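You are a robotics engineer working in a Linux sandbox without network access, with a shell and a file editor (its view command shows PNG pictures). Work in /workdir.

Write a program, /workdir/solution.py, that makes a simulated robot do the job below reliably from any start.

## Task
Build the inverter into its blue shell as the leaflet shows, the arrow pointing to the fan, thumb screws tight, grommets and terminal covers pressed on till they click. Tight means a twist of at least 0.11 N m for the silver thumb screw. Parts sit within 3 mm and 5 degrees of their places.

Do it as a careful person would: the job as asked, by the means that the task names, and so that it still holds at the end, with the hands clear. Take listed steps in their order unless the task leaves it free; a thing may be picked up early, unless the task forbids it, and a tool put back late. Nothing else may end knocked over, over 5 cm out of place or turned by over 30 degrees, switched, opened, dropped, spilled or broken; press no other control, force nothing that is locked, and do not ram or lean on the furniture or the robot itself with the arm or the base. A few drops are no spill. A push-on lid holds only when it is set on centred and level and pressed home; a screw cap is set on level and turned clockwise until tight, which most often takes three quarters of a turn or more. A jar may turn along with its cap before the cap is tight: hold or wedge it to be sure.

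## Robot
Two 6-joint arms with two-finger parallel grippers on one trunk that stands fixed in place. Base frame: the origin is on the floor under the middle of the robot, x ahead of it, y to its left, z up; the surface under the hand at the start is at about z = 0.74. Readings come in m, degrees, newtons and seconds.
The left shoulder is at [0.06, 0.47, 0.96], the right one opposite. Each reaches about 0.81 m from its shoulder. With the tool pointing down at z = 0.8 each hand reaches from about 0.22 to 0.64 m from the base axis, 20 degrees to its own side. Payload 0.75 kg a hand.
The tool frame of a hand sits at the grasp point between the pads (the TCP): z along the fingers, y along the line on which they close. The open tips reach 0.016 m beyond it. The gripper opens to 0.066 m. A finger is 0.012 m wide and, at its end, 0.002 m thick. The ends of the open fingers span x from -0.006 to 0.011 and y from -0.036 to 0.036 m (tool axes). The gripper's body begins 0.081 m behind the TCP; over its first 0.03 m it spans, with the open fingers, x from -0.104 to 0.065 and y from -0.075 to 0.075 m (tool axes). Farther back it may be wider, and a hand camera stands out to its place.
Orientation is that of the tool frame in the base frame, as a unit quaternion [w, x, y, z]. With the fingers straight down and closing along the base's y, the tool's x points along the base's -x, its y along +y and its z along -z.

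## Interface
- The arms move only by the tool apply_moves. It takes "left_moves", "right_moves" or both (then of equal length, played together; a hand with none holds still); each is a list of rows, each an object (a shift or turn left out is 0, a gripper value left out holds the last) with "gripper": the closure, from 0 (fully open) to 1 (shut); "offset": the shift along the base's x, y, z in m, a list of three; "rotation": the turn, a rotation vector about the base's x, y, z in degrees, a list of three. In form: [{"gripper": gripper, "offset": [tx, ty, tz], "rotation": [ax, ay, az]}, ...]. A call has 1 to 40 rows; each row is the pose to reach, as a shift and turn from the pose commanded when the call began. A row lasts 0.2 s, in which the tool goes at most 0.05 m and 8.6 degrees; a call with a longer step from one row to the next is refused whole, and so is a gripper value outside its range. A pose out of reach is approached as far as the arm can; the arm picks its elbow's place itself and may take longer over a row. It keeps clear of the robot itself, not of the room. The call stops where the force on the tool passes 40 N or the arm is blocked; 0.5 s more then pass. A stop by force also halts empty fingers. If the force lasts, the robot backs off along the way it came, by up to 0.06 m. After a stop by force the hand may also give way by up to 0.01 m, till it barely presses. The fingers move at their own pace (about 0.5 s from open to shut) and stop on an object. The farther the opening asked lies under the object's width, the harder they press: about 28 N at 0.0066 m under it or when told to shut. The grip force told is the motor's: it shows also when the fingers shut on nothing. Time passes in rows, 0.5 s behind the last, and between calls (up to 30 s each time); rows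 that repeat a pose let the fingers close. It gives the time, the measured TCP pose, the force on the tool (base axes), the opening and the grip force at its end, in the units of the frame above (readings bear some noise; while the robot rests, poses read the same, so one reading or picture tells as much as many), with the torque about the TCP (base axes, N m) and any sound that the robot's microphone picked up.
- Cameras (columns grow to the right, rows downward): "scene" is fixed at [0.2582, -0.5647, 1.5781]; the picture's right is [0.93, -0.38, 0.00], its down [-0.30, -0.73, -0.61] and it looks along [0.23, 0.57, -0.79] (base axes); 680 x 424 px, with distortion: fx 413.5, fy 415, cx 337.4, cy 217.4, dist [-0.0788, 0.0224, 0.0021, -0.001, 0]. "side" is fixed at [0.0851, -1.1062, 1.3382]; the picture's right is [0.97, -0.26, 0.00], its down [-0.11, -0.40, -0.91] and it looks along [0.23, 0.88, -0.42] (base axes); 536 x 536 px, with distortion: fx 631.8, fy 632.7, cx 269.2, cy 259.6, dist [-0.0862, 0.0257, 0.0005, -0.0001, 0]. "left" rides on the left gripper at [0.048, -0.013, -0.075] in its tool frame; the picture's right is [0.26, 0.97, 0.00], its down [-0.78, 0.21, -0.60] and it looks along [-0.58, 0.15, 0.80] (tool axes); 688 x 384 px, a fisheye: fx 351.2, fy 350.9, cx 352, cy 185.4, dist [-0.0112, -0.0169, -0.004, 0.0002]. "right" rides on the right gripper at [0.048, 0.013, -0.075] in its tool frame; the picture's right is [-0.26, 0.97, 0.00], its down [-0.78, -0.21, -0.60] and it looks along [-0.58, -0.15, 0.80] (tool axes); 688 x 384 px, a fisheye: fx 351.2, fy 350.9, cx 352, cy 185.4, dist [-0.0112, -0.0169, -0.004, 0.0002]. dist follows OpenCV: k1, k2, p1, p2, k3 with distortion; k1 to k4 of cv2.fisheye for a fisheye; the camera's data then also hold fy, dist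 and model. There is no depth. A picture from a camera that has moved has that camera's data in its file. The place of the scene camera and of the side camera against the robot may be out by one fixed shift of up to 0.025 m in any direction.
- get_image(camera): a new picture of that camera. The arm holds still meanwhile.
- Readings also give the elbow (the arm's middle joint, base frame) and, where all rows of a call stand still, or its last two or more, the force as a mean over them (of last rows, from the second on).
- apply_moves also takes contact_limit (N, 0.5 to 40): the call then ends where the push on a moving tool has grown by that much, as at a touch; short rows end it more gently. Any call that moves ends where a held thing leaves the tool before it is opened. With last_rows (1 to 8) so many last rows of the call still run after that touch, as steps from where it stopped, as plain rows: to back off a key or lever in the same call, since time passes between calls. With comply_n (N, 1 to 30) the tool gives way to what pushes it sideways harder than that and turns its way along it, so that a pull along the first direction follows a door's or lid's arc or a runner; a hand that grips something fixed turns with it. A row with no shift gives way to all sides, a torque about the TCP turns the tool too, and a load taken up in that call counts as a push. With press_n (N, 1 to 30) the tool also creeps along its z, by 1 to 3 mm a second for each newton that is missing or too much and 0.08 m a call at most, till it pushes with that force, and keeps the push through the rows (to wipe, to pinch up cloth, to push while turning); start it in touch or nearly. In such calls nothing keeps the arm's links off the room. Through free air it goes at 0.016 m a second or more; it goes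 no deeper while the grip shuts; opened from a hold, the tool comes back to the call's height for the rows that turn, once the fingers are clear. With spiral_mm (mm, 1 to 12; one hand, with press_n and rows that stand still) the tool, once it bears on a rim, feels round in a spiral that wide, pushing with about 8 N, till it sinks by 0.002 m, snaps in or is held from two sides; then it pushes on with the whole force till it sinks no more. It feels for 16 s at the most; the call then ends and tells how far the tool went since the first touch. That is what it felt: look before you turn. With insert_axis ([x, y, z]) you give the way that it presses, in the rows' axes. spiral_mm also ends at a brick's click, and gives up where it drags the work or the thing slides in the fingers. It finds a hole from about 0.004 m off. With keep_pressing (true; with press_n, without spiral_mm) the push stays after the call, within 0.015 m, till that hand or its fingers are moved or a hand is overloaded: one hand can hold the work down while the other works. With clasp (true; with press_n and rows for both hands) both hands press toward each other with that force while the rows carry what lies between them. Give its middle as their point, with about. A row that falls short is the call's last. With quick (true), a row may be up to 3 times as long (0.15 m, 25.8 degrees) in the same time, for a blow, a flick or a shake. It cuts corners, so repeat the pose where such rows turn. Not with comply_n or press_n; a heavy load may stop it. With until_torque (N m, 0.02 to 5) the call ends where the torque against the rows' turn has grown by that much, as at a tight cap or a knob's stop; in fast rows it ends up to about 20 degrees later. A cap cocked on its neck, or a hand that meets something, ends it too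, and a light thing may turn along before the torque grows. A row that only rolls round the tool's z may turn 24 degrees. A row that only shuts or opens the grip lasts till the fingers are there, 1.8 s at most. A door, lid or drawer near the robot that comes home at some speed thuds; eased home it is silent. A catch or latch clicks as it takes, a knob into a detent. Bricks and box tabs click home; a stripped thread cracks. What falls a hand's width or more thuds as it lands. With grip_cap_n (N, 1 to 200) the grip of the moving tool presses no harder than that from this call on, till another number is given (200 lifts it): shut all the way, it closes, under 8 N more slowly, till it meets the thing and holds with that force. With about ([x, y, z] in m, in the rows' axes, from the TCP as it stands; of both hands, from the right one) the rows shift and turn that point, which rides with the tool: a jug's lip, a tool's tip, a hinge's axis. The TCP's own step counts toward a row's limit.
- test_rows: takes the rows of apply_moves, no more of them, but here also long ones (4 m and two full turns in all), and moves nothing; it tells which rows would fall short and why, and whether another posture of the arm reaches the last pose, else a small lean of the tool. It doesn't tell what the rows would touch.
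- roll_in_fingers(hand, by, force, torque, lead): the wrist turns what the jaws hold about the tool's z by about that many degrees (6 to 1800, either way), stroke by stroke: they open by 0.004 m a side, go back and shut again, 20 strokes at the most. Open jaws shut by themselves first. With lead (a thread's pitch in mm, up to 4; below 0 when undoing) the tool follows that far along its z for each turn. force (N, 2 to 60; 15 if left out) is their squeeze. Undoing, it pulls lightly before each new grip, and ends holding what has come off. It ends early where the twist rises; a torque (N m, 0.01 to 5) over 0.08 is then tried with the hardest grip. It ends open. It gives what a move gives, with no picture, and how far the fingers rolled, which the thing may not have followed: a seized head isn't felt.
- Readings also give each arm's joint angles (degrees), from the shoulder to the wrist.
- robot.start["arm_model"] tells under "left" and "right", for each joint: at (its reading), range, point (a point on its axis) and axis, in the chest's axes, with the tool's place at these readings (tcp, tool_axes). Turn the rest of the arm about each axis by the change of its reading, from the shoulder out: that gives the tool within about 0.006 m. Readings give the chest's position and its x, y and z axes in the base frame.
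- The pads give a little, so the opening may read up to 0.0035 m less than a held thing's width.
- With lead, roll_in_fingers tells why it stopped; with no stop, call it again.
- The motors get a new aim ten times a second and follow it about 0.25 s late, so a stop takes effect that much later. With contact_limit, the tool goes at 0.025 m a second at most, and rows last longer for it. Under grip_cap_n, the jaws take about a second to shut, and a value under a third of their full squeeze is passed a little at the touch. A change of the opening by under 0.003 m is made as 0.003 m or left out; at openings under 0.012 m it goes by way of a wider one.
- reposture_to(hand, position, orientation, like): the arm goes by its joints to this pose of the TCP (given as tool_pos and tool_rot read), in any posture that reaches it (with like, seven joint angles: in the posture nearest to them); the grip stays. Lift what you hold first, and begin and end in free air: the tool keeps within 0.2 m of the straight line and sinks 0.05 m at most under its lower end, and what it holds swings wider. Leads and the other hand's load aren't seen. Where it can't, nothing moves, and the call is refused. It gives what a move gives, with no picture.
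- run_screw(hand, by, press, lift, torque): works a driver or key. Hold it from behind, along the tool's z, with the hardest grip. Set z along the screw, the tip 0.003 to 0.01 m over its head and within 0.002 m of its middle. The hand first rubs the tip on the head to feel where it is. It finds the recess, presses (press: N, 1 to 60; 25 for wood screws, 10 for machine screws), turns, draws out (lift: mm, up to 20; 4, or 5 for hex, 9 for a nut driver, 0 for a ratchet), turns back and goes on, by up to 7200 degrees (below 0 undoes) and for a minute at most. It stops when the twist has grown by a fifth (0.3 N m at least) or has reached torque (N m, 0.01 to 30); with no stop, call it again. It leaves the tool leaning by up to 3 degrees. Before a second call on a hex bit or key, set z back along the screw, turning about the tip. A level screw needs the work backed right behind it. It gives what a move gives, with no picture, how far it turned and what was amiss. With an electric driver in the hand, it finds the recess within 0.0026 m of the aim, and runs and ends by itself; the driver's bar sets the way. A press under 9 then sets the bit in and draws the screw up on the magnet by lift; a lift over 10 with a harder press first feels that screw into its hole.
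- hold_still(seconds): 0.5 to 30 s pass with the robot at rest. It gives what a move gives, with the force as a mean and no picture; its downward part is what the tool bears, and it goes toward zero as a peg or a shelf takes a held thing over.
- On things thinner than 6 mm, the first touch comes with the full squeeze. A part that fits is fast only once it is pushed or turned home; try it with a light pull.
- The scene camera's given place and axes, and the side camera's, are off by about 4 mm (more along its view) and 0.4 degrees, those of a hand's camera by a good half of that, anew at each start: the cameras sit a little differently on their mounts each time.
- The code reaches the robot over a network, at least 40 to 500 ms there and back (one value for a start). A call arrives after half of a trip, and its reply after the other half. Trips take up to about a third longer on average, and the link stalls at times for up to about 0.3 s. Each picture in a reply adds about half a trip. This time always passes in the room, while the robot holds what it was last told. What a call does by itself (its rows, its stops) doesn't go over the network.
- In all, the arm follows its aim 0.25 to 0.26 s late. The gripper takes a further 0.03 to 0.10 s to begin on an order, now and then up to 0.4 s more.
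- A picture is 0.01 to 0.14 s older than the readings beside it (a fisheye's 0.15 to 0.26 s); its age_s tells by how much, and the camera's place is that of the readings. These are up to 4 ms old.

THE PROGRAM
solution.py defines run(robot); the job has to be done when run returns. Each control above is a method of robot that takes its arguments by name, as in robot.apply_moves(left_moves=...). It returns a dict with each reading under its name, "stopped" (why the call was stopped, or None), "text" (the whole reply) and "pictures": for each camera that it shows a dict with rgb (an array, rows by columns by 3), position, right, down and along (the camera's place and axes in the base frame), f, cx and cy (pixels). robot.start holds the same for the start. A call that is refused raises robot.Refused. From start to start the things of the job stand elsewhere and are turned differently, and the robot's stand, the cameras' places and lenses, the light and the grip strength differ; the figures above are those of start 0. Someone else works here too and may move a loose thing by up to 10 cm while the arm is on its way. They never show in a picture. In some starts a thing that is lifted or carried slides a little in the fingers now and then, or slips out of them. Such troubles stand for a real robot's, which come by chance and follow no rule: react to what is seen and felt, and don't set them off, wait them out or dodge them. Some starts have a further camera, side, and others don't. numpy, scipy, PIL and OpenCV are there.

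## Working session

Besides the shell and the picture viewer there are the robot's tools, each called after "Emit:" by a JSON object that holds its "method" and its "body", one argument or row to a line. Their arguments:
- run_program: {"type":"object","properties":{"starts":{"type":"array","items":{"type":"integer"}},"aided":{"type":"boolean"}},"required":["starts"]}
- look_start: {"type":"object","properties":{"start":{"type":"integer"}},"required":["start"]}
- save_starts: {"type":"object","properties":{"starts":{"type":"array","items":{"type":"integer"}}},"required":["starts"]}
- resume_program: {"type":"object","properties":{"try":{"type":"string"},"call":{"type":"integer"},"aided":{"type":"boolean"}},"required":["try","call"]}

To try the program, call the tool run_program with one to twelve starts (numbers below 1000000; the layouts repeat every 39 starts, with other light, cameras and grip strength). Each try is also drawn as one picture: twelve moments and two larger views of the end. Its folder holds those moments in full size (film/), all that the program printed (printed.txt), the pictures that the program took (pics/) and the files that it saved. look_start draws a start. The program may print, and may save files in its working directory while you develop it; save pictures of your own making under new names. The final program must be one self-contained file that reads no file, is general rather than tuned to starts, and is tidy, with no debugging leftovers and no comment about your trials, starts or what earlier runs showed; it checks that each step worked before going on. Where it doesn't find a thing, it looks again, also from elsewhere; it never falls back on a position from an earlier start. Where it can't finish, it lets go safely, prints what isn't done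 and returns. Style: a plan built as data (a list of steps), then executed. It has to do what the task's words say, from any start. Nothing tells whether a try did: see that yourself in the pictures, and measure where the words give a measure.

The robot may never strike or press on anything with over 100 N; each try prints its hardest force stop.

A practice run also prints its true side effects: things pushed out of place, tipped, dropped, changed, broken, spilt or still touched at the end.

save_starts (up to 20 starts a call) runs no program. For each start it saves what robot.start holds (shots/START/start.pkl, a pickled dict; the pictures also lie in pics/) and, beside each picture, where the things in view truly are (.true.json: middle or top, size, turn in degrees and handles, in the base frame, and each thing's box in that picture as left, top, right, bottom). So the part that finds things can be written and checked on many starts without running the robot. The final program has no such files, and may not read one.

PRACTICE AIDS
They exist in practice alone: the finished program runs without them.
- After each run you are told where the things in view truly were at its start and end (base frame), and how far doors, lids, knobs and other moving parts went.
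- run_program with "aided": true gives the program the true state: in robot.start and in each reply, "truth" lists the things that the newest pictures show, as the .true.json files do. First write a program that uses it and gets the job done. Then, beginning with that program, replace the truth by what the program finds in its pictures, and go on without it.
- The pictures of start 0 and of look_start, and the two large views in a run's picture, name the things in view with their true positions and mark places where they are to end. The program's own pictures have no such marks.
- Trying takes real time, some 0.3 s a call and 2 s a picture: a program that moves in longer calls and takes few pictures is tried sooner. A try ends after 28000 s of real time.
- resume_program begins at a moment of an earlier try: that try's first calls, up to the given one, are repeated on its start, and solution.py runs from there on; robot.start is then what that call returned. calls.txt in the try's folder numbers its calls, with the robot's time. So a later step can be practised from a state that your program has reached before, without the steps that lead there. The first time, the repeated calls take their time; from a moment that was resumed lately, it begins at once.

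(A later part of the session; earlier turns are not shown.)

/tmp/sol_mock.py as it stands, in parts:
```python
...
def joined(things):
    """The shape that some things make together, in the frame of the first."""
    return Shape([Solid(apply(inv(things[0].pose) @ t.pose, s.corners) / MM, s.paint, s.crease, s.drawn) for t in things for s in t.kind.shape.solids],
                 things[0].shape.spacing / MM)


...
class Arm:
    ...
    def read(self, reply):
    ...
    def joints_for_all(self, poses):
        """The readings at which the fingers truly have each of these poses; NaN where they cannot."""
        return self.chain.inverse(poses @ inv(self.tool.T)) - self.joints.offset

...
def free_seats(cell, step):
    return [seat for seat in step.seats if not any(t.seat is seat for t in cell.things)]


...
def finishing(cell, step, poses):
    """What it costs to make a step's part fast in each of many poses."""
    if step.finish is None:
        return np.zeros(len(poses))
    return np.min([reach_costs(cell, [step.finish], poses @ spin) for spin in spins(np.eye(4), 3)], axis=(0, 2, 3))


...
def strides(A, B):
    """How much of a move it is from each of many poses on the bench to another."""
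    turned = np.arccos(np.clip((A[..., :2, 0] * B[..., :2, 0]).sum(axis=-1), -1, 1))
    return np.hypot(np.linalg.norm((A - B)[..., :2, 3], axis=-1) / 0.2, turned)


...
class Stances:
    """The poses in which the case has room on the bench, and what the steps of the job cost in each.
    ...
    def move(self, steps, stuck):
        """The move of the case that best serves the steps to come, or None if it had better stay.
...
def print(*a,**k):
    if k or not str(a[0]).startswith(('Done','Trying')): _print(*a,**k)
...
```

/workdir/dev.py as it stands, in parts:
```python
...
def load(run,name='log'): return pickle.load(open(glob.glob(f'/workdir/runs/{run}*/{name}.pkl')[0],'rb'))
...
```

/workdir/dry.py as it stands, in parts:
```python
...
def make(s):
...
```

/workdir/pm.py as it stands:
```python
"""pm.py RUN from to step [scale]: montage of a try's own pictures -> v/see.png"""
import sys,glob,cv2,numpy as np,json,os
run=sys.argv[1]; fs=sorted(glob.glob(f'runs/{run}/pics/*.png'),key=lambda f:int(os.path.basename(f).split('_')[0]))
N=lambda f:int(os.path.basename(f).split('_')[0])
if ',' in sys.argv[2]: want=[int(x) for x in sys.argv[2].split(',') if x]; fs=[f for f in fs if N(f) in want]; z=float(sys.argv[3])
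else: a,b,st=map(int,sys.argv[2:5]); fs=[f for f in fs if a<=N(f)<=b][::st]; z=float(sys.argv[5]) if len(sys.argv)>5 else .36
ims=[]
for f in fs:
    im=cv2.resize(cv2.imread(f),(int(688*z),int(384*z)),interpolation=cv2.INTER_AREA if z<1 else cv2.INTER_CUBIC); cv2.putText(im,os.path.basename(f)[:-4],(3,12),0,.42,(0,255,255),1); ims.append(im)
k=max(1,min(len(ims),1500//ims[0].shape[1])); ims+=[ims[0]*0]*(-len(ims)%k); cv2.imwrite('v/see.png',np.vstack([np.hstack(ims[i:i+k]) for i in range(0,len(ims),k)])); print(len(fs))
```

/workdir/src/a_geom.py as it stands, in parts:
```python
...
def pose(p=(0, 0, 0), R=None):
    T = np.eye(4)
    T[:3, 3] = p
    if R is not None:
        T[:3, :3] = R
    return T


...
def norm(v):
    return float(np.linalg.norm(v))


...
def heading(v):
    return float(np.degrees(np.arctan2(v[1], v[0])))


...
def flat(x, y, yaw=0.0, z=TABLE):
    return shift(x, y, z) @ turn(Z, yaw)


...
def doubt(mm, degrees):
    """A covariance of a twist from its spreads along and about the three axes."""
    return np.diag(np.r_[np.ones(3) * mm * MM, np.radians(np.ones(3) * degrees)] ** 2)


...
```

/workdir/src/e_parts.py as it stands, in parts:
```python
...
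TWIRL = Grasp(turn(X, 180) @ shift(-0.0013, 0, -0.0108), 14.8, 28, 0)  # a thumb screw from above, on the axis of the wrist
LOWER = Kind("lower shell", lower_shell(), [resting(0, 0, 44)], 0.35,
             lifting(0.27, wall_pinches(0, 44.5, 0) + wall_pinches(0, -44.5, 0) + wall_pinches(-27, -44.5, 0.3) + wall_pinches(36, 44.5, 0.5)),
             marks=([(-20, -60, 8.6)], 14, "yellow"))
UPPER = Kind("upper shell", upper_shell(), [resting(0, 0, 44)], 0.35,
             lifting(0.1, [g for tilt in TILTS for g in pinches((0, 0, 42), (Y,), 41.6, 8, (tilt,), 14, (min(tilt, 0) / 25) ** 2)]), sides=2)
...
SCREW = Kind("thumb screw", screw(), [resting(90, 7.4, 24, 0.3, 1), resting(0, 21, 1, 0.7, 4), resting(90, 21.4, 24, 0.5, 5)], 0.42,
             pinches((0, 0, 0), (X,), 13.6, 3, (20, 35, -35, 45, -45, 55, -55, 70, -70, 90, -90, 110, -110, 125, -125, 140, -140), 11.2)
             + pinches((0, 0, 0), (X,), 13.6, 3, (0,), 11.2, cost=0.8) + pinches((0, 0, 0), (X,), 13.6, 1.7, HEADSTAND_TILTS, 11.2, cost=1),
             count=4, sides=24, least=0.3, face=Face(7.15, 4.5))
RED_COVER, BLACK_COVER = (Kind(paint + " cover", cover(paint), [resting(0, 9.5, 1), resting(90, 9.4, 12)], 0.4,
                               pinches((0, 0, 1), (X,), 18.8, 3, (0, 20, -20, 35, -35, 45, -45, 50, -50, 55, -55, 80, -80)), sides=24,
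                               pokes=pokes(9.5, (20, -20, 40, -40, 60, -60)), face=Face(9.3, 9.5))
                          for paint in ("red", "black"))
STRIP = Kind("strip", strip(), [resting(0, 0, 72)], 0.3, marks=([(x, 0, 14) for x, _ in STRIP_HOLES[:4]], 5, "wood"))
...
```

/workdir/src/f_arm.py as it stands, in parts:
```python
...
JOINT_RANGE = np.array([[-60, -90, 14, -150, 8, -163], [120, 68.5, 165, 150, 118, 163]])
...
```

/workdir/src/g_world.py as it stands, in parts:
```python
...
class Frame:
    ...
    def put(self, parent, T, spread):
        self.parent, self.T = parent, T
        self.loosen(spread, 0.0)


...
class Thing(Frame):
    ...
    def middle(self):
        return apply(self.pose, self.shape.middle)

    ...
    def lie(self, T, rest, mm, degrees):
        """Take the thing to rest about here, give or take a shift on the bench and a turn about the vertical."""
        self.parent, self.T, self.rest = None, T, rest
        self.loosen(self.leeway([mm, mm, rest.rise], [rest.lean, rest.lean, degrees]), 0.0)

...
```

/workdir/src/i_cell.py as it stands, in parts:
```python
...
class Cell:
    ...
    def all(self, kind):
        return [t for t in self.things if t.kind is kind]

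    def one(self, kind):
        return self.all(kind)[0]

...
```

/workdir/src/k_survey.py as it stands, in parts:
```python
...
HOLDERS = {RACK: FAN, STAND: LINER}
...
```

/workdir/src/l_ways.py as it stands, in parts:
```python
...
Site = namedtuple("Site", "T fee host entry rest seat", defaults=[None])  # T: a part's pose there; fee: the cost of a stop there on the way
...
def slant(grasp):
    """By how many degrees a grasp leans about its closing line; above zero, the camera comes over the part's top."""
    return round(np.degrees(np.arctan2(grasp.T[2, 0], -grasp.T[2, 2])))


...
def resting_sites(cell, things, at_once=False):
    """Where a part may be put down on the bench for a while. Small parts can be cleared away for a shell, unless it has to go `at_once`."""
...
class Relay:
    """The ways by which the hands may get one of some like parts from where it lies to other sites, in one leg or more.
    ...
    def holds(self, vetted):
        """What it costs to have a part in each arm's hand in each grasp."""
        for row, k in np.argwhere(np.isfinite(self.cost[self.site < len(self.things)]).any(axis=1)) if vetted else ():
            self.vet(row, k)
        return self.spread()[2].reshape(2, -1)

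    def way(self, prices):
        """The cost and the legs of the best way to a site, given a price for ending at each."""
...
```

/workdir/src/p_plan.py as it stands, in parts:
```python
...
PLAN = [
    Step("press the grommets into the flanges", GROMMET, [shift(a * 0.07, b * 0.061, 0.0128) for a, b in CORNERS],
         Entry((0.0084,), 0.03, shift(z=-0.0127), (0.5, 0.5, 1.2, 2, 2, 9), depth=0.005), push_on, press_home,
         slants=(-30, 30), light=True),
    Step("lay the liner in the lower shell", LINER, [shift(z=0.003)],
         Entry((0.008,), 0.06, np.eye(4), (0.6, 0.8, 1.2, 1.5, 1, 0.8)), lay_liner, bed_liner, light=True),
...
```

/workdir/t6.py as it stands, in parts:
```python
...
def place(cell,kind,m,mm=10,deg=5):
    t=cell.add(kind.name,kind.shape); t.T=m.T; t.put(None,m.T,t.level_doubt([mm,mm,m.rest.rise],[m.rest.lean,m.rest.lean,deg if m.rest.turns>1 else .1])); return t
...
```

```bash
cd /workdir && cat src/i_cell.py; sed -n '/^def seek/,$p' src/k_survey.py
```

```text
# ---------------------------------------------------------------- the robot at its bench

EASY = np.array([30, 10, 80, 0, 80, 0])
PARKED = np.array([8, -14, 121, 0, 73, 0])
JOINT_SPARE = np.array([5, 2.5, 10, 15, 5, 12])
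SLIP = carried(pose(PINCH), doubt([2.5, 0.3, 2.5], [1, 8, 1]))  # how a held part may slide, in the tool frame
DECOY = Shape([box((-20, 20), (-20, 20), (0, 15), "any")])
GAZES = np.array([turn(Z, b) @ turn(Y, 180 - s) @ turn(Z, r) for s in (8, 20, 32, 44) for b in range(0, 360, 20) for r in range(0, 360, 20)])


def hand(gap):
    return [(fingers(round(gap)), np.eye(4)), (HAND_BODY, np.eye(4))]


def room(pieces, T, scenery, far=0.01):
    """How far the pieces (shapes and their poses in a frame at T) keep from the scenery, up to `far`."""
    for (shape, own), (other, there) in itertools.product(pieces, scenery):
        if far > -0.01:
            far = min(far, separation(shape, T @ own, other, there, max(far, 0.0)))
    return far


def headroom(pieces, T):
    """How far the pieces keep above the bench."""
    return min(apply(T @ own, shape.corners)[:, 2].min() for shape, own in pieces) - TABLE


def vacated(view, thing, screens):
    """Whether a picture shows bare bench well within where a thing's main paint should be."""
    grid, eye = np.mgrid[3:view.size[0]:6, 3:view.size[1]:6].T, view.T[:3, 3]
    rays = view.rays(grid) @ view.T[:3, :3].T
    far, solid, _ = thing.shape.cast(apply(inv(thing.pose), eye), rays @ thing.pose[:3, :3])
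    own = (thing.shape.paints[solid] == thing.shape.paints[0]) & (view.clear[3::6, 3::6].ravel() > 0)
    for other, T in screens:
        own[own] = other.cast(apply(inv(T), eye), rays[own] @ T[:3, :3])[0] > far[own]
    step = 6 * norm(thing.middle - eye) / view.f[0]
    own = cv2.erode(np.uint8(own.reshape(grid.shape[:2])), np.ones((1 + 2 * int(np.ceil(0.004 / step)),) * 2)) > 0
    bare = own & (cv2.blur(view.shows("bench"), (9, 9))[3::6, 3::6] > 200)
    return bare.sum() > max(0.15 * own.sum(), (0.01 / step) ** 2)


def effort(arm, T, weight=0):
    """How much harder than at ease it is for an arm to work at each of many tool poses; infinite where it cannot.

    Far out, the shoulder is too weak to lift a `weight`. Poses like those at which work has lately been `spoilt` count as harder,
    and from the third time on as impossible.
    """
    q = arm.joints_for_all(T)
    _, shoulder, elbow, twisted, pitch, roll = np.moveaxis(q, -1, 0)
    moment = (1.2 + weight) * np.linalg.norm(T[..., :2, 3] - arm.chain.shoulder[:2], axis=-1)
    moment += 3.65 * UPPER_ARM * np.sin(np.radians(shoulder + CROOK)) + 2 * FOREARM * np.sin(np.radians(shoulder + elbow))
    inside = ((q > JOINT_RANGE[0] + JOINT_SPARE) & (q < JOINT_RANGE[1] - JOINT_SPARE)).all(axis=-1)
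    over = np.maximum(0, [(shoulder - 56) / 8, (shoulder - 63) / 1.2, (58 - elbow) / 15, np.minimum((48 - elbow) / 4, 3.5),
                          (elbow - 145) / 15, (35 - pitch) / 18, (pitch - 105) / 12, (abs(twisted) - 45) / 45, (abs(roll) - 130) / 25,
                          np.sign(weight) * np.minimum((moment - 2.37) / 0.022, 5)])
    on_deck = ((T[..., 0, :] @ HAND_BULK < 0.22) & (T[..., 2, :] @ HAND_BULK < 0.885)).any(axis=-1)
    failed = sum(1.5 * np.exp(-(((T - S)[..., :2, 1:] / (0.2, 0.2, 0.02)) ** 2).sum(axis=(-1, -2))) for S in arm.spoilt)
    return np.where(inside & (T[..., 2, 2] < -0.35) & ~on_deck & (failed < 4), (over ** 2).sum(axis=0) + failed, np.inf)


def spaced(arm, stops):
    """Joints in steps of one row along straight runs between the stops, easing off at both ends."""
    stops = np.array(stops)
    fine = np.vstack([np.linspace(a, b, 8, endpoint=False) for a, b in zip(stops, stops[1:])] + [stops[-1]])
    poses = [arm.chain.forward(q) for q in fine]
    rows = np.cumsum([0] + [max(np.divide(gap_between(a, b), (0.035, 7.0))) + 1e-6 for a, b in zip(poses, poses[1:])])
    marks = np.linspace(0, rows[-1], int(rows[-1]) + 2)[1:]
    marks = np.r_[marks[0] / 3, marks[:-1], marks[-1] - marks[0] * np.array([0.45, 0.15, 0])]
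    return list(np.array([np.interp(marks, rows, column) for column in fine.T]).T)


class Cell:
    """The arms, the things, and the ways of the hands between them."""

    def __init__(self, robot):
        self.robot, self.belief, self.things = robot, Belief(), []
        self.bench = Frame(self.belief, None, np.eye(4), doubt(0, 0))
        self.arms = [Arm(robot, side, self.belief) for side in ("left", "right")]
        self.arms[0].partner, self.arms[1].partner = self.arms[::-1]
        self.bounds, self.decoys, self.attempt = [], [], None

    def add(self, kind):
        self.things.append(Thing(self.belief, kind))
        return self.things[-1]

    def all(self, kind):
        return [t for t in self.things if t.kind is kind]

    def one(self, kind):
        return self.all(kind)[0]

    @property
    def unsure(self):
        """Whether something tall stands in an unknown place."""
        return any(thing.lost and thing.shape.high[2] > 0.04 for thing in self.things)

    def riders(self, thing):
        """A thing and all that is built into it."""
        return [thing] + [r for t in self.things if t.parent is thing for r in self.riders(t)]

    def scenery(self, without=()):
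        """The shapes and poses of all that a hand may run into. What has been built in is taken to be just in its seat."""
        things = [(t.shape, t.pose if t.seat is None else self.one(LOWER).pose @ t.seat) for t in self.things if t not in without]
        return [(shape, T) for shape, T in things if T[2, 3] > 0] + self.bounds[1:] + [(DECK, np.eye(4))]

    def miss(self, thing):
        """Note that a thing could not be had. A small one is looked for anew if it may have rolled; in the end it is taken for a decoy."""
        thing.misses += 1
        if thing.kind.small and thing.rest and (thing.rest.T[2, 2] < 0.8 or thing.misses % 3 == 0):
            self.decoys += [(DECOY, flat(*thing.middle[:2], 0))] * (thing.misses % 3 == 0)
            thing.lose()

    # ---- looking

    def observe(self, arm, *doubted, only=None):
        """Take a picture and measure the things near the hand in it. The load and the `doubted` may have shifted.

        With empty hands, work stops if a large thing has gone from its place, unless it has been found just there again before.
        """
        view = arm.take(arm.picture())
        self.measure_in(view, only or self.things, doubted)
        for thing in () if arm.busy or arm.partner.busy else view.missed:
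            movable = thing.rest and thing.shape.radius > 0.04 and thing.kind not in (RACK, STAND)
            refound = any(norm(haunt - thing.middle) < 0.008 for haunt in thing.haunts[-1:])
            if movable and not refound and vacated(view, thing, self.screening(thing, view.T[:3, 3])):
                thing.lose()
                raise Trouble("the %s has been moved" % thing.name)
        return view

    def measure_in(self, view, things, doubted=()):
        eye, load = view.frame.pose[:3, 3], view.arm.load
        view.fits, view.missed = {}, {}
        for thing in sorted(things, key=lambda t: (t is not load, t not in doubted, -t.shape.radius)):
            ray, size = thing.middle - eye, thing.shape.radius
            if thing.watched and norm(ray) < 0.3 + size and angle_between(ray, view.T[:3, 2]) < 60 + np.degrees(size / norm(ray)):
                jolt = carried(inv(thing.T), SLIP) if thing is load else thing.play() if thing in doubted or thing.kind is LOWER else None
                least = thing.kind.least + (0.15 if jolt is None and thing.kind.small else 0)
                screens = self.screening(thing, eye)
                aspects = [(thing.shape, screens, least)]
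                if thing.kind.face and angle_between(-ray, thing.pose[:3, 2]) < 50:
                    whole = thing is not load and (thing.kind is not SCREW or thing.rest is not None and thing.rest.lying)
                    aspects = [(thing.kind.face, screens + [(view.fingers, view.arm.tool.pose)], 0.5)] + aspects * whole
                for aspect in aspects:
                    fit, believed = measure(view, thing, *aspect, jolt=jolt)
                    if believed:
                        break
                (view.fits if believed else view.missed)[thing] = fit

    def screening(self, thing, eye):
        """The things that may stand between the eye and this one."""
        ray, screens = thing.middle - eye, []
        for other in self.things:
            to = other.middle - eye
            aside = norm(to - ray * np.clip(to @ ray / (ray @ ray), 0, 1))
            if other is not thing and other.watched and aside < other.shape.radius + thing.shape.radius:
                screens.append((other.shape, other.pose))
        return screens

    def look_at(self, target, distance, *doubted, unlike=None, arms=None):
        """Observe a point from the easiest free place; with `unlike`, from another side than in that picture."""
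        options = []
        for arm in arms or self.arms:
            eyes = pose(target) @ GAZES @ shift(z=-distance)
            T = eyes @ turn(X, -10) @ inv(arm.camera.T)
            q = arm.joints_for_all(T)
            cost = effort(arm, T) + (np.arccos(-GAZES[:, 2, 2]) / 0.44) ** 2 + (((q - arm.q) / (200, 200, 200, 90, 200, 200)) ** 2).sum(axis=1)
            cost += arm.busy * 1e3 + (self.bounds == []) * 1e3 * np.maximum(0, T[:, 0, 3] - 0.57)
            if unlike is not None:
                cost += 4 * np.maximum(0, 1 - np.linalg.norm(eyes[:, :3, 3] - unlike.T[:3, 3], axis=1) / (0.7 * distance))
            options += [(cost[k], arm, T[k]) for k in np.argsort(cost)[:150] if cost[k] < 100]
        safe = 0.07 if self.unsure else 0.035
        for _, arm, T in sorted(options, key=lambda option: option[0]):
            if headroom(hand(FINGER_TRAVEL), T) > safe and room(hand(FINGER_TRAVEL), T, self.scenery(), 0.02) > 0.015:
                self.travel(arm, T, None if arm.load else FINGER_TRAVEL)
                return self.observe(arm, *doubted)
        if distance < 0.23:
            return self.look_at(target, distance + 0.04, *doubted, unlike=unlike, arms=arms)
        raise Blind("there is no place to look from")

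    # ---- moving

    def route(self, arm, goal, lowest):
        """Joints by which the hand and its load get to a goal through free air, crossing no lower than `lowest`."""
        other = arm.partner
        scenery = self.scenery(self.riders(arm.load) if arm.load else ()) + [(shape, other.tool.pose) for shape, _ in hand(other.gap)]
        pieces = hand(arm.gap) + ([(arm.load.shape, arm.load.T)] if arm.load else [])

        def room_at(q):
            T = arm.pose_at(q)
            return room(pieces, T, scenery, min(0.02, headroom(pieces, T)))

        def raised(q, height):
            T = arm.pose_at(q)
            inward = unit((arm.chain.shoulder - T[:3, 3]) * (1, 1, 0))
            tries = (arm.joints_for(pose(height * (Z + k * inward)) @ T) for k in ((0.8, 0.4, 0) if q[2] < 55 else (0, 0.4, 0.8, -0.6)))
            return next((r for r in tries if r is not None and room_at(r) > min(0.012, room_at(q))), q)

        start, best = arm.q, (-1.0, None)
        ends = room_at(start), room_at(goal)
        tops = [arm.pose_at(q)[2, 3] for q in (start, goal)]
        for level, via in [(z, []) for z in (0, 0.83, 0.86, 0.89, 0.93, 0.98) if z >= lowest] + [(z, [EASY]) for z in (0.9, 1.0)]:
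            stops = [raised(q, level - z) if level > z + 0.01 else q for q, z in zip((start, goal), tops)]
            between = [np.r_[(start + goal)[0] / 2, q[1:3] - 15, q[3:5], (start + goal)[5] / 2] for q in via]
            path = spaced(arm, [start, stops[0]] + between + [stops[1], goal])
            worst = 1.0
            for k, q in enumerate(path[:-1]):
                need = min(0.015, ends[0] + 0.002 * k, ends[1] + 0.002 * (len(path) - 2 - k)) - MM
                worst = min(worst, room_at(q) - need)
                if worst < best[0]:
                    break
            if worst >= 0:
                return path
            best = max(best, (worst, path), key=lambda pair: pair[0])
        if best[0] < -0.008:
            raise Trouble("the %s hand has no free way" % arm.side)
        return best[1]

    def travel(self, arm, T, gap=None):
        """Take a hand to a pose, round all that is known to be in the way."""
        goal = arm.reach(T)
        if not arm.partner.busy:
            self.park(arm.partner)
        self.go(arm, goal, gap)

    def go(self, arm, goal, gap=None):
        """Far out, the joints' friction may pass for a blow. So a stopped hand tries once more, higher up and closer in."""
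        load = arm.load
        for last, lowest in enumerate((0.86 * self.unsure, 0.89)):
            arm.regain_aim()
            try:
                return arm.steer(self.route(arm, goal, lowest), gap)
            except Stopped:
                if last or arm.load is not load:
                    raise

    def park(self, arm):
        if np.abs(arm.q - PARKED)[:5].max() > 5:
            self.go(arm, np.r_[PARKED[:5], arm.q[5] / 2])
def seek(cell, thing):
    """Find a lost thing again: near where it last was, or else anywhere on the bench. Tells whether it was found."""
    views = []
    for spot in [np.r_[haunt[:2], TABLE] for haunt in thing.haunts[:-3:-1]]:
        for k in range(2):
            with suppress(Blind):
                views.append(cell.look_at(spot, 0.26, unlike=views[-1] if k and views else None))
                if find(cell, views, thing.kind, spot, 0.13):
                    return True
    views += tour(cell)
    if cell.decoys and find(cell, views, thing.kind, *WHOLE_BENCH):
        return True
    cell.decoys.clear()
    return find(cell, views, thing.kind, *WHOLE_BENCH)


def make_out(cell, views, thing):
    """Find a large thing in some pictures; a holder, under what it holds. The red terminal tells the fan end from the other one."""
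    def worth(found):
        red = Chart(apply(found.T, (0.0271, -0.013, 0.047)), 0.005, MM).share(views, "red").mean() if thing.kind is FAN else 0
        return -found.gain * max(found.score, 0) * (0.2 + red)

    held = [t.middle for t in cell.all(HOLDERS.get(thing.kind))]
    for found in sorted(search(views, thing.kind, *((held[0], 0.08) if held else WHOLE_BENCH), known(cell, thing.kind)), key=worth)[:1]:
        if found.score > thing.kind.sure:
            T = min(spins(found.T, 2), key=lambda T: apply(inv(T), held[0])[1]) if held else oriented(views, thing, found.T)
            thing.lie(T, found.rest, 10, 5)


def survey(cell):
    """Find all things: the large ones, by which the cameras are placed, then the small ones."""
    views = tour(cell)
    for kinds in ((LOWER, UPPER, LINER), (BOARD, FAN, OUTLET, RACK, STAND, STRIP)):
        cell.bounds = find_bounds(views)
        things = [cell.add(kind) for kind in kinds]
        for thing in filter(lambda thing: thing.lost, things * 2):
            make_out(cell, views, thing)
        revisit(cell, views, things)
        for thing in things:
            if not (thing.lost or thing.kind in HOLDERS or any(thing in view.fits for view in views)):
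                thing.lose()
    for thing in filter(lambda thing: thing.lost, cell.things):
        with suppress(Trouble):
            if thing.kind in HOLDERS:
                make_out(cell, views, thing)
            elif not find(cell, views, thing.kind, *WHOLE_BENCH):
                seek(cell, thing)
    for kind in (PAD, RED_COVER, BLACK_COVER, GROMMET, SCREW):
        for _ in range(kind.count):
            cell.add(kind)
        for _ in range(3):
            with suppress(Trouble):
                for thing in [t for t in cell.things if t.lost and t.haunts and t.kind not in HOLDERS]:
                    seek(cell, thing)
                find(cell, views, kind, *WHOLE_BENCH)
                break
```

```bash
cd /workdir && python pm.py 061_start6004 1530 1612 1 && sed -n '1530,1600p' runs/061_start6004/calls.txt | tr '\n' ';' | sed 's/ s apply_moves/m/g; s/ s get_image/I/g'
```

```text
27
1530 3023.7I;1531 3026.8m;1532 3027.0I;1533 3031.3m;1534 3031.6I;1535 3034.6m;1536 3034.8I;1537 3037.9m;1538 3038.1I;1539 3041.9m;1540 3042.1I;1541 3045.6m;1542 3045.8I;1543 3049.2m;1544 3049.4I;1545 3052.8m;1546 3053.0I;1547 3055.9m;1548 3056.1I;1549 3059.1m;1550 3059.3I;1551 3063.2m;1552 3063.4I;1553 3068.4m;1554 3071.1m;1555 3071.3I;1556 3074.6m;1557 3074.8I;1558 3078.5m;1559 3078.7I;1560 3082.7m;1561 3082.9I;1562 3086.2m;1563 3086.4I;1564 3090.1m;1565 3090.3I;1566 3093.2m;1567 3093.4I;1568 3096.6m;1569 3096.8I;1570 3099.8m;1571 3100.1I;1572 3108.5m;1573 3111.4m;1574 3111.7I;1575 3115.7m;1576 3121.1m;1577 3121.4I;1578 3128.6m;1579 3131.1m;1580 3131.4I;1581 3134.1m;1582 3134.3I;1583 3138.3m;1584 3143.5m;1585 3143.7I;1586 3151.3m;1587 3153.7m;1588 3153.9I;1589 3156.5m;1590 3156.8I;1591 3159.9m;1592 3160.1I;1593 3164.4m;1594 3169.7m;1595 3169.9I;1596 3177.0m;1597 3179.5m;1598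 3179.7I;1599 3184.3m;1600 3184.5I;
```

View /workdir/v/see.png

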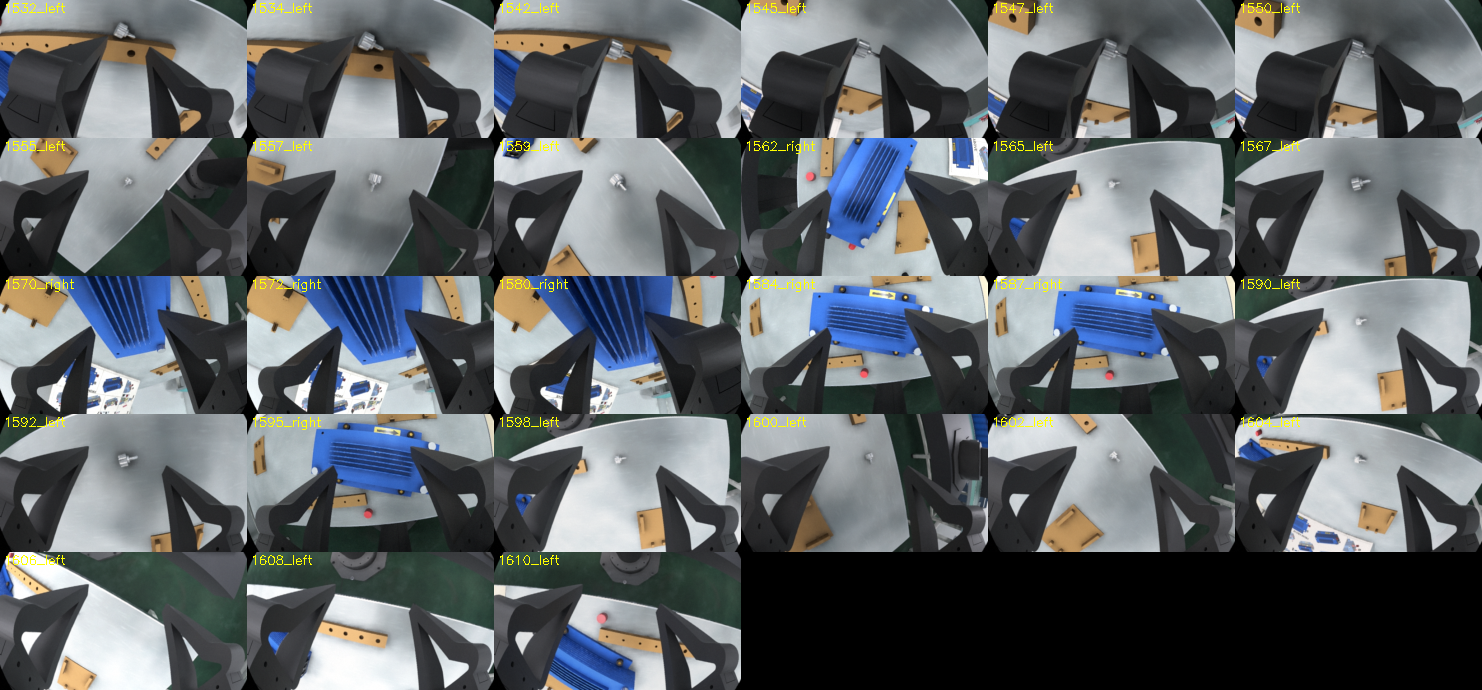

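```bash
cd /workdir && cat dev.py | head -20 | cut -c1-200; cat lay.py | cut -c1-260 | head -30; sed -n '/^SCREW = /,/^[A-Z_]* = Kind/p' src/e_parts.py; grep -n "rough_grasps\|def alike\|def resting\|def lying\|def round_grasps" -A0 src/*.py; sed -n '/^def resting/,/^LOWER/p' src/e_parts.py | head -90
```

```text
import os; os.environ["OMP_NUM_THREADS"]=os.environ["OPENBLAS_NUM_THREADS"]="1"
import pickle,glob,json,os,sys,time
for _f in sorted(glob.glob('/workdir/src/*.py')): exec(compile(open(_f).read(),_f,'exec'))
from mont import montage
np.set_printoptions(linewidth=200,precision=2,suppress=True)
def load(run,name='log'): return pickle.load(open(glob.glob(f'/workdir/runs/{run}*/{name}.pkl')[0],'rb'))
def overlay(view,items,scale=2,crop=None,gamma=0.75):
    im=(255*(view.rgb[:,:,::-1]/255.)**gamma).astype(np.uint8)
    im=cv2.resize(im,None,fx=scale,fy=scale,interpolation=cv2.INTER_CUBIC)
    cols=[(0,0,255),(0,255,0),(255,0,255),(0,255,255),(255,255,0)]
    for k,(shape,T) in enumerate(items):
        Tc=inv(view.T)@T
        idx=shape.outline(inv(Tc)[:3,3]); P=apply(Tc,shape.samples[idx,:3]); uv=view.pixels(P[P[:,2]>.01])
        for u,v in (uv+.5)*scale-.5:
            if -5<u<1e4 and -5<v<1e4: cv2.circle(im,(int(round(u)),int(round(v))),0 if scale<2.5 else 1,cols[k%5],-1)
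    if crop is not None:
        x0,y0,x1,y1=[int(c*scale) for c in crop]; im=im[y0:y1,x0:x1]
    return np.ascontiguousarray(im)
def crop_at(v,p,half=50,scale=3,items=()):
    u,w=np.clip(v.project(np.array(p)).astype(int),half,v.size-half)
from dev import *
from tab import truth
exec(open('exp/aid.py').read().split('KINDS=')[0])
KIND={'lower':LOWER,'upper':UPPER,'fan':FAN,'outlet':OUTLET,'board':BOARD,'liner':LINER,'pad':PAD,'grommet':GROMMET,'screw':SCREW,'cover':BLACK_COVER}
def layout(s):
    out=[]
    for t in truth(s):
        k=[k for k in KIND if k in t['name']][0]; out.append((KIND[k],true_pose(t)))
    dx,dy=[T for k,T in out if k is LINER][0][:2,3]-(.475,.295)
    out+=[(STRIP,flat(.31+dx,.02+dy,90)),(RACK,flat(.52+dx,-.2385+dy)),(STAND,flat(.51+dx,.295+dy,-90))]
    return out,(dx,dy)
def draw(items,title='',sc=400):
    im=np.full((int(.72*sc),int(1.2*sc),3),235,np.uint8)
    px=lambda P:np.c_[(0.6-P[:,1])*sc,(0.85-P[:,0])*sc].round().astype(np.int32)
    col={'blue':(200,80,0),'green':(0,130,0),'pale':(150,220,200),'pink':(200,150,255),'black':(0,0,0),'silver':(128,128,128),'wood':(60,130,190),'red':(0,0,255),'yellow':(0,220,255)}
    for y in (.47,-.47):
        for r in (.585,.70): cv2.circle(im,tuple(map(int,px(np.array([[.06,y]]))[0])),int(r*sc),(190,190,190),1)
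    for sh,T in sorted(items,key=lambda i:i[0].paints[0]!='wood'):
        for so in sh.solids:
            if so.paint in col and (so is sh.solids[0] or so.paint in('yellow','blue','red')): cv2.fillConvexPoly(im,cv2.convexHull(px(apply(T,so.corners))),col[so.paint])
            elif len(sh.solids)<=3 and so.paint=='any': cv2.polylines(im,[cv2.convexHull(px(apply(T,so.corners)))],True,(0,0,0))
    cv2.putText(im,title,(4,14),0,.45,(0,0,200),1); cv2.rectangle(im,(0,0),(im.shape[1]-1,im.shape[0]-1),(0,0,0)); return im
if __name__=='__main__':
    ims=[]
    for s in range(39):
        L,d=layout(s); ims.append(draw([(k.shape,T) for k,T in L],f'{s} {d[0]:.2f},{d[1]:.2f} n={len(L)}',300))
    ims+=[ims[0]*0]
    cv2.imwrite('v/lay.png',np.vstack([np.hstack(ims[i:i+5]) for i in range(0,40,5)]))
SCREW = Kind("thumb screw", screw(), [resting(90, 7.4, 24, 0.3, 1), resting(0, 21, 1, 0.7, 4), resting(90, 21.4, 24, 0.5, 5)], 0.42,
             pinches((0, 0, 0), (X,), 13.6, 3, (20, 35, -35, 45, -45, 55, -55, 70, -70, 90, -90, 110, -110, 125, -125, 140, -140), 11.2)
             + pinches((0, 0, 0), (X,), 13.6, 3, (0,), 11.2, cost=0.8) + pinches((0, 0, 0), (X,), 13.6, 1.7, HEADSTAND_TILTS, 11.2, cost=1),
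             count=4, sides=24, least=0.3, face=Face(7.15, 4.5))
RED_COVER, BLACK_COVER = (Kind(paint + " cover", cover(paint), [resting(0, 9.5, 1), resting(90, 9.4, 12)], 0.4,
                               pinches((0, 0, 1), (X,), 18.8, 3, (0, 20, -20, 35, -35, 45, -45, 50, -50, 55, -55, 80, -80)), sides=24,
                               pokes=pokes(9.5, (20, -20, 40, -40, 60, -60)), face=Face(9.3, 9.5))
                          for paint in ("red", "black"))
STRIP = Kind("strip", strip(), [resting(0, 0, 72)], 0.3, marks=([(x, 0, 14) for x, _ in STRIP_HOLES[:4]], 5, "wood"))
src/e_parts.py:191:    def rough_grasps(self):
--
src/e_parts.py:201:    def alike(self, T, lying=False):
--
src/e_parts.py:206:def resting(tip, height, turns, rise=0.3, lean=0.15):
--
src/l_ways.py:139:def resting_sites(cell, things, at_once=False):
--
src/n_skill.py:380:def rough_grasps(cell, thing):
--
src/n_skill.py:384:    costs = Relay(cell, [thing], [], grasps=thing.kind.rough_grasps).holds(vetted=True).min(axis=0)
src/n_skill.py:385:    return [thing.kind.rough_grasps[k] for k in np.argsort(costs)[:8] if np.isfinite(costs[k])]
--
src/n_skill.py:391:    grasps = rough_grasps(cell, thing) if roughly else thing.kind.grasps
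def resting(tip, height, turns, rise=0.3, lean=0.15):
    return Rest(shift(z=height * MM) @ turn(X, tip), 30 < tip < 150, turns, rise, lean)


def pinches(point, closings, width, depth, tilts=TILTS, spare=12, cost=0.0, shallow=False):
    """Grasps of a spot `width` mm across, at tilts about the closing line, the fingertips `depth` mm past the spot.

    With `shallow`, no corner of a tilted fingertip goes deeper than that.
    """
    grasps = []
    for y, tilt in itertools.product(closings, tilts):
        past = (depth - 5 * abs(np.sin(np.radians(tilt)))) / np.cos(np.radians(tilt)) if shallow else depth
        T = pose(np.array(point) * MM, np.c_[np.cross(y, -Z), y, -Z]) @ turn(Y, tilt) @ pose(past * MM * Z - PINCH)
        grasps.append(Grasp(T, width, min(width + spare, FINGER_TRAVEL), cost))
    return grasps


def lifting(weight, grasps):
    """Grasps that have to bear a weight (kg) which counts."""
    return [g._replace(weight=weight) for g in grasps]


def pokes(top, tilts):
    """Poses in which the shut fingertips bear on the middle of a round part's end, `top` mm up its z."""
    ways = [turn(X, 180) @ turn(axis, tilt) for tilt in tilts for axis in (X, Y) if (axis is Y or 0 < tilt <= 60)]
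    return [Grasp(shift(z=top * MM) @ R @ pose(np.sign(R[2, :3].round(3)) * (5, 1.8, 0) * MM - PINCH), 0, 0, 0) for R in ways]


def plate_pinches(y, width, height):
    return [g for tilt in range(-40, 41, 10) for g in pinches((0, y, height), (Y, -Y), width, 0, (tilt,), 14, (tilt / 40) ** 4)]


def side_pinches(point, width, depth, tilts):
    """Grasps along an end's x, by which it can be stood up after a fall. With a tilt above zero, the hand is on the outer side."""
    return [g for way in (1, -1) for g in pinches(point, (way * X,), width, depth, way * np.array(tilts), cost=8)]


def wall_pinches(x, y, cost):
    return pinches((x, y, 29.6), (Y, -Y), 3, 17, cost=cost)


EDGE_PINCHES = [g._replace(T=turn(X, -90 * way) @ g.T) for way in (1, -1)  # on an end that lies flat
                for g in pinches((0, -27.5 * way, 0), (Y, -Y), 55, 4.5, (0, 22, -22, 40, -40), cost=1, shallow=True)]
HEADSTAND, HEADSTAND_TILTS = resting(180, 4.5, 1), (133, 140, -140)  # a thumb screw on its head, and how such a part can be laid on its side
TWIRL = Grasp(turn(X, 180) @ shift(-0.0013, 0, -0.0108), 14.8, 28, 0)  # a thumb screw from above, on the axis of the wrist
LOWER = Kind("lower shell", lower_shell(), [resting(0, 0, 44)], 0.35,
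```

```bash
cd /workdir && cat > q1.py <<'E'
from dry import *
cell=make(37); case=cell.one(LOWER)
case.lie(flat(.449,.001,72)@LOWER.rests[0].T,LOWER.rests[0],1,1)
for step in PLAN[:8]:
    for seat,t in zip(step.seats,cell.all(step.kind)):
        if step.kind is SCREW and norm((case.pose@seat)[:2,3]-(.517,.086))<.01: last=t; continue
        t.put(case,seat,doubt(0,0)); t.rest=None; t.seat=seat
case.shape=joined([case,cell.one(UPPER)])
cell.one(RED_COVER).lie(flat(.30,0.0,0)@RED_COVER.rests[0].T,RED_COVER.rests[0],1,1)
step=PLAN[7]; steps=PLAN[7:]
print('rest',SCREW.rests[0].T.round(2), [ (g.T[:3,2].round(2),slant(g),g.width) for g in SCREW.grasps])
for yaw in (-176,-86,4,94):
    last.lie(flat(.36,.379,yaw)@SCREW.rests[0].T,SCREW.rests[0],1,1)
    print(yaw,'axis',last.pose[:3,2].round(2),'holds',Relay(cell,[last],[]).holds(True).round(1))
    sites=resting_sites(cell,[last]); goals=[Site(case.pose@seat,np.inf,case,step.entry,None,seat) for seat in free_seats(cell,step)]
    prices=np.r_[np.full(len(sites),np.inf),finishing(cell,step,np.array([g.T for g in goals]))]
    r=Relay(cell,[last],sites+goals,step.slants); c,legs=r.way(prices); print(len(sites),prices[-1],c,[(l.arm.side,slant(l.grasp),l.place[:2,3].round(2)) for l in legs])
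    print('seat',r.cost[r.first[-1]:].min(axis=0).round(1))
E
time python q1.py
```

```text
rest [[ 1.    0.    0.    0.  ]
 [ 0.    0.   -1.    0.  ]
 [ 0.    1.    0.    0.01]
 [ 0.    0.    0.    1.  ]] [(array([ 0.  ,  0.34, -0.94]), 20, 13.6), (array([ 0.  ,  0.57, -0.82]), 35, 13.6), (array([ 0.  , -0.57, -0.82]), -35, 13.6), (array([ 0.  ,  0.71, -0.71]), 45, 13.6), (array([ 0.  , -0.71, -0.71]), -45, 13.6), (array([ 0.  ,  0.82, -0.57]), 55, 13.6), (array([ 0.  , -0.82, -0.57]), -55, 13.6), (array([ 0.  ,  0.94, -0.34]), 70, 13.6), (array([ 0.  , -0.94, -0.34]), -70, 13.6), (array([ 0.,  1., -0.]), 90, 13.6), (array([ 0., -1., -0.]), -90, 13.6), (array([0.  , 0.94, 0.34]), 110, 13.6), (array([ 0.  , -0.94,  0.34]), -110, 13.6), (array([0.  , 0.82, 0.57]), 125, 13.6), (array([ 0.  , -0.82,  0.57]), -125, 13.6), (array([0.  , 0.64, 0.77]), 140, 13.6), (array([ 0.  , -0.64,  0.77]), -140, 13.6), (array([ 0.,  0., -1.]), 0, 13.6), (array([0.  , 0.73, 0.68]), 133, 13.6), (array([0.  , 0.64, 0.77]), 140, 13.6), (array([ 0.  , -0.64,  0.77]), -140, 13.6)]
-176 axis [-0.07  1.    0.  ] holds [[inf inf inf inf inf 0.6 0.4 0.1 0.1 0.  0.  0.1 0.2 0.4 1.  inf inf inf inf inf inf]
 [inf inf inf inf inf inf inf inf inf inf inf inf inf inf inf inf inf inf inf inf inf]]
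1480 inf inf []
seat [[ 0.1  0.4  inf  0.6  inf  1.   inf  inf  inf  inf  inf  inf  inf  inf  inf  inf  inf 17.5  inf  inf  inf]
 [ inf  inf  inf  1.8  inf  1.2  inf  inf  inf  inf  inf  inf  inf  inf  inf  inf  inf  inf  inf  inf  inf]]
-86 axis [-1.   -0.07  0.  ] holds [[inf inf inf inf inf inf inf inf inf 0.  inf 0.1 inf 0.4 inf inf inf inf inf inf inf]
 [inf inf inf inf inf inf inf inf inf inf inf inf inf inf inf inf inf inf inf inf inf]]
1480 inf inf []
seat [[ 0.1  0.4  inf  0.6  inf  1.   inf  inf  inf  inf  inf  inf  inf  inf  inf  inf  inf 17.5  inf  inf  inf]
 [ inf  inf  inf  1.8  inf  1.2  inf  inf  inf  inf  inf  inf  inf  inf  inf  inf  inf  inf  inf  inf  inf]]
4 axis [ 0.07 -1.    0.  ] holds [[inf inf inf inf inf 1.  0.4 0.2 0.1 0.  0.  0.1 0.1 0.4 0.6 inf inf inf 1.2 inf inf]
 [inf inf inf inf inf inf inf inf inf inf inf inf inf inf inf inf inf inf inf inf inf]]
1480 inf inf []
seat [[ 0.1  0.4  inf  0.6  inf  1.   inf  inf  inf  inf  inf  inf  inf  inf  inf  inf  inf 17.5  inf  inf  inf]
 [ inf  inf  inf  1.8  inf  1.2  inf  inf  inf  inf  inf  inf  inf  inf  inf  inf  inf  inf  inf  inf  inf]]
94 axis [1.   0.07 0.  ] holds [[inf inf inf inf inf inf 0.4 inf 0.1 inf 0.  inf inf inf inf inf inf inf inf inf inf]
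 [inf inf inf inf inf inf inf inf inf inf inf inf inf inf inf inf inf inf inf inf inf]]
1480 inf inf []
seat [[ 0.1  0.4  inf  0.6  inf  1.   inf  inf  inf  inf  inf  inf  inf  inf  inf  inf  inf 17.5  inf  inf  inf]
 [ inf  inf  inf  1.8  inf  1.2  inf  inf  inf  inf  inf  inf  inf  inf  inf  inf  inf  inf  inf  inf  inf]]
real	0m1.472s
user	0m1.156s
sys	0m0.154s
```

```bash
cd /workdir && cat > q2.py <<'E'
exec(open('q1.py').read().split("print('rest'")[0])
last.lie(flat(.36,.379,-176)@SCREW.rests[0].T,SCREW.rests[0],1,1)
print([(t.name,t.middle.round(3)) for t in cell.things if t.kind in HOLDERS or t.kind is STRIP or t.kind is BLACK_COVER])
cell.one(BLACK_COVER).lie(flat(.562,-.242,0)@RED_COVER.rests[0].T,RED_COVER.rests[0],1,1)
st=Stances(cell); seat=free_seats(cell,step)[0]
def show(m): return None if m is None else (round(m.cost,1),m.leg.arm.side,[(T[0,3].round(3),T[1,3].round(3),round(heading(T[:3,0]))) for T in m.sweep[[0,-1]]],round(float(strides(case.pose,m.leg.place)),2))
for d in ((0,0),(-.002,0),(0,.003),(-.004,.004),(-.01,0),(0,.01)):
    T=pose((*d,0))@case.pose@seat; print(d,finishing(cell,step,T[None]),cell.arms[0].joints_for_all(pose((0,0,.025))@T@TWIRL.T).round(1))
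print(JOINT_RANGE)
for k in range(4):
    t0=time.time(); m=st.move(steps,[]); print(show(m),round(time.time()-t0,1)); st.barred.append((step,case.pose))
E
time python q2.py; python - <<'E'
import json,glob
for n in (1562,1570,1572,1580,1584,1587,1595,1656):
    f=glob.glob(f'/workdir/runs/061_start6004/pics/{n}_*.json')[0]; j=json.load(open(f)); print(n,j['position'],j['right'])
E
```

```text
[('black cover', array([ 0.56, -0.24,  0.75])), ('strip', array([0.36, 0.17, 0.75])), ('rack', array([ 0.57, -0.09,  0.75])), ('stand', array([0.56, 0.45, 0.75]))]
(0, 0) [inf] [ 40.3  64.9  23.   -0.   92.2 -67.7]
(-0.002, 0) [18.1] [ 40.4  63.6  25.5  -0.   90.9 -67.6]
(0, 0.003) [17.66] [ 40.   63.3  26.1  -0.   90.6 -68. ]
(-0.004, 0.004) [15.93] [ 40.2  60.9  30.8  -0.   88.3 -67.8]
(-0.01, 0) [15.3] [ 40.9  59.9  32.8  -0.   87.3 -67.1]
(0, 0.01) [15.66] [ 39.5  60.5  31.6  -0.   87.9 -68.5]
[[ -60.   -90.    14.  -150.     8.  -163. ]
 [ 120.    68.5  165.   150.   118.   163. ]]
(np.float64(17.0), 'right', [(np.float64(0.449), np.float64(0.001), 72), (np.float64(0.45), np.float64(0.02), 75)], 0.11) 3.2
(np.float64(67.0), 'right', [(np.float64(0.449), np.float64(0.001), 72), (np.float64(0.45), np.float64(0.02), 75)], 0.11) 0.5
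None 0.6
None 0.6
1562 [0.4126, 0.0074, 1.0179] [0.9916, 0.0159, 0.1284]
1570 [0.3972, -0.0515, 0.9054] [-0.7609, 0.6405, 0.1043]
1572 [0.4017, -0.0413, 0.8868] [-0.7548, 0.648, 0.1024]
1580 [0.4157, -0.0654, 0.8742] [-0.856, 0.5054, 0.1083]
1584 [0.4512, -0.0328, 1.0256] [-0.156, -0.9777, -0.1402]
1587 [0.4402, -0.0314, 1.0192] [-0.147, -0.9801, -0.1338]
1595 [0.4408, -0.0318, 1.0162] [-0.1503, -0.9799, -0.1315]
1656 [0.4395, -0.0316, 1.02] [-0.1529, -0.9787, -0.1366]
real	0m6.404s
user	0m6.133s
sys	0m0.122s
```

```bash
cd /workdir && awk '$2>3300' runs/061_start6011/calls.txt | head -1; python pm.py 061_start6011 1690 1979 2 0.31 
```

```text
1565 3301.1 s apply_moves
47
```

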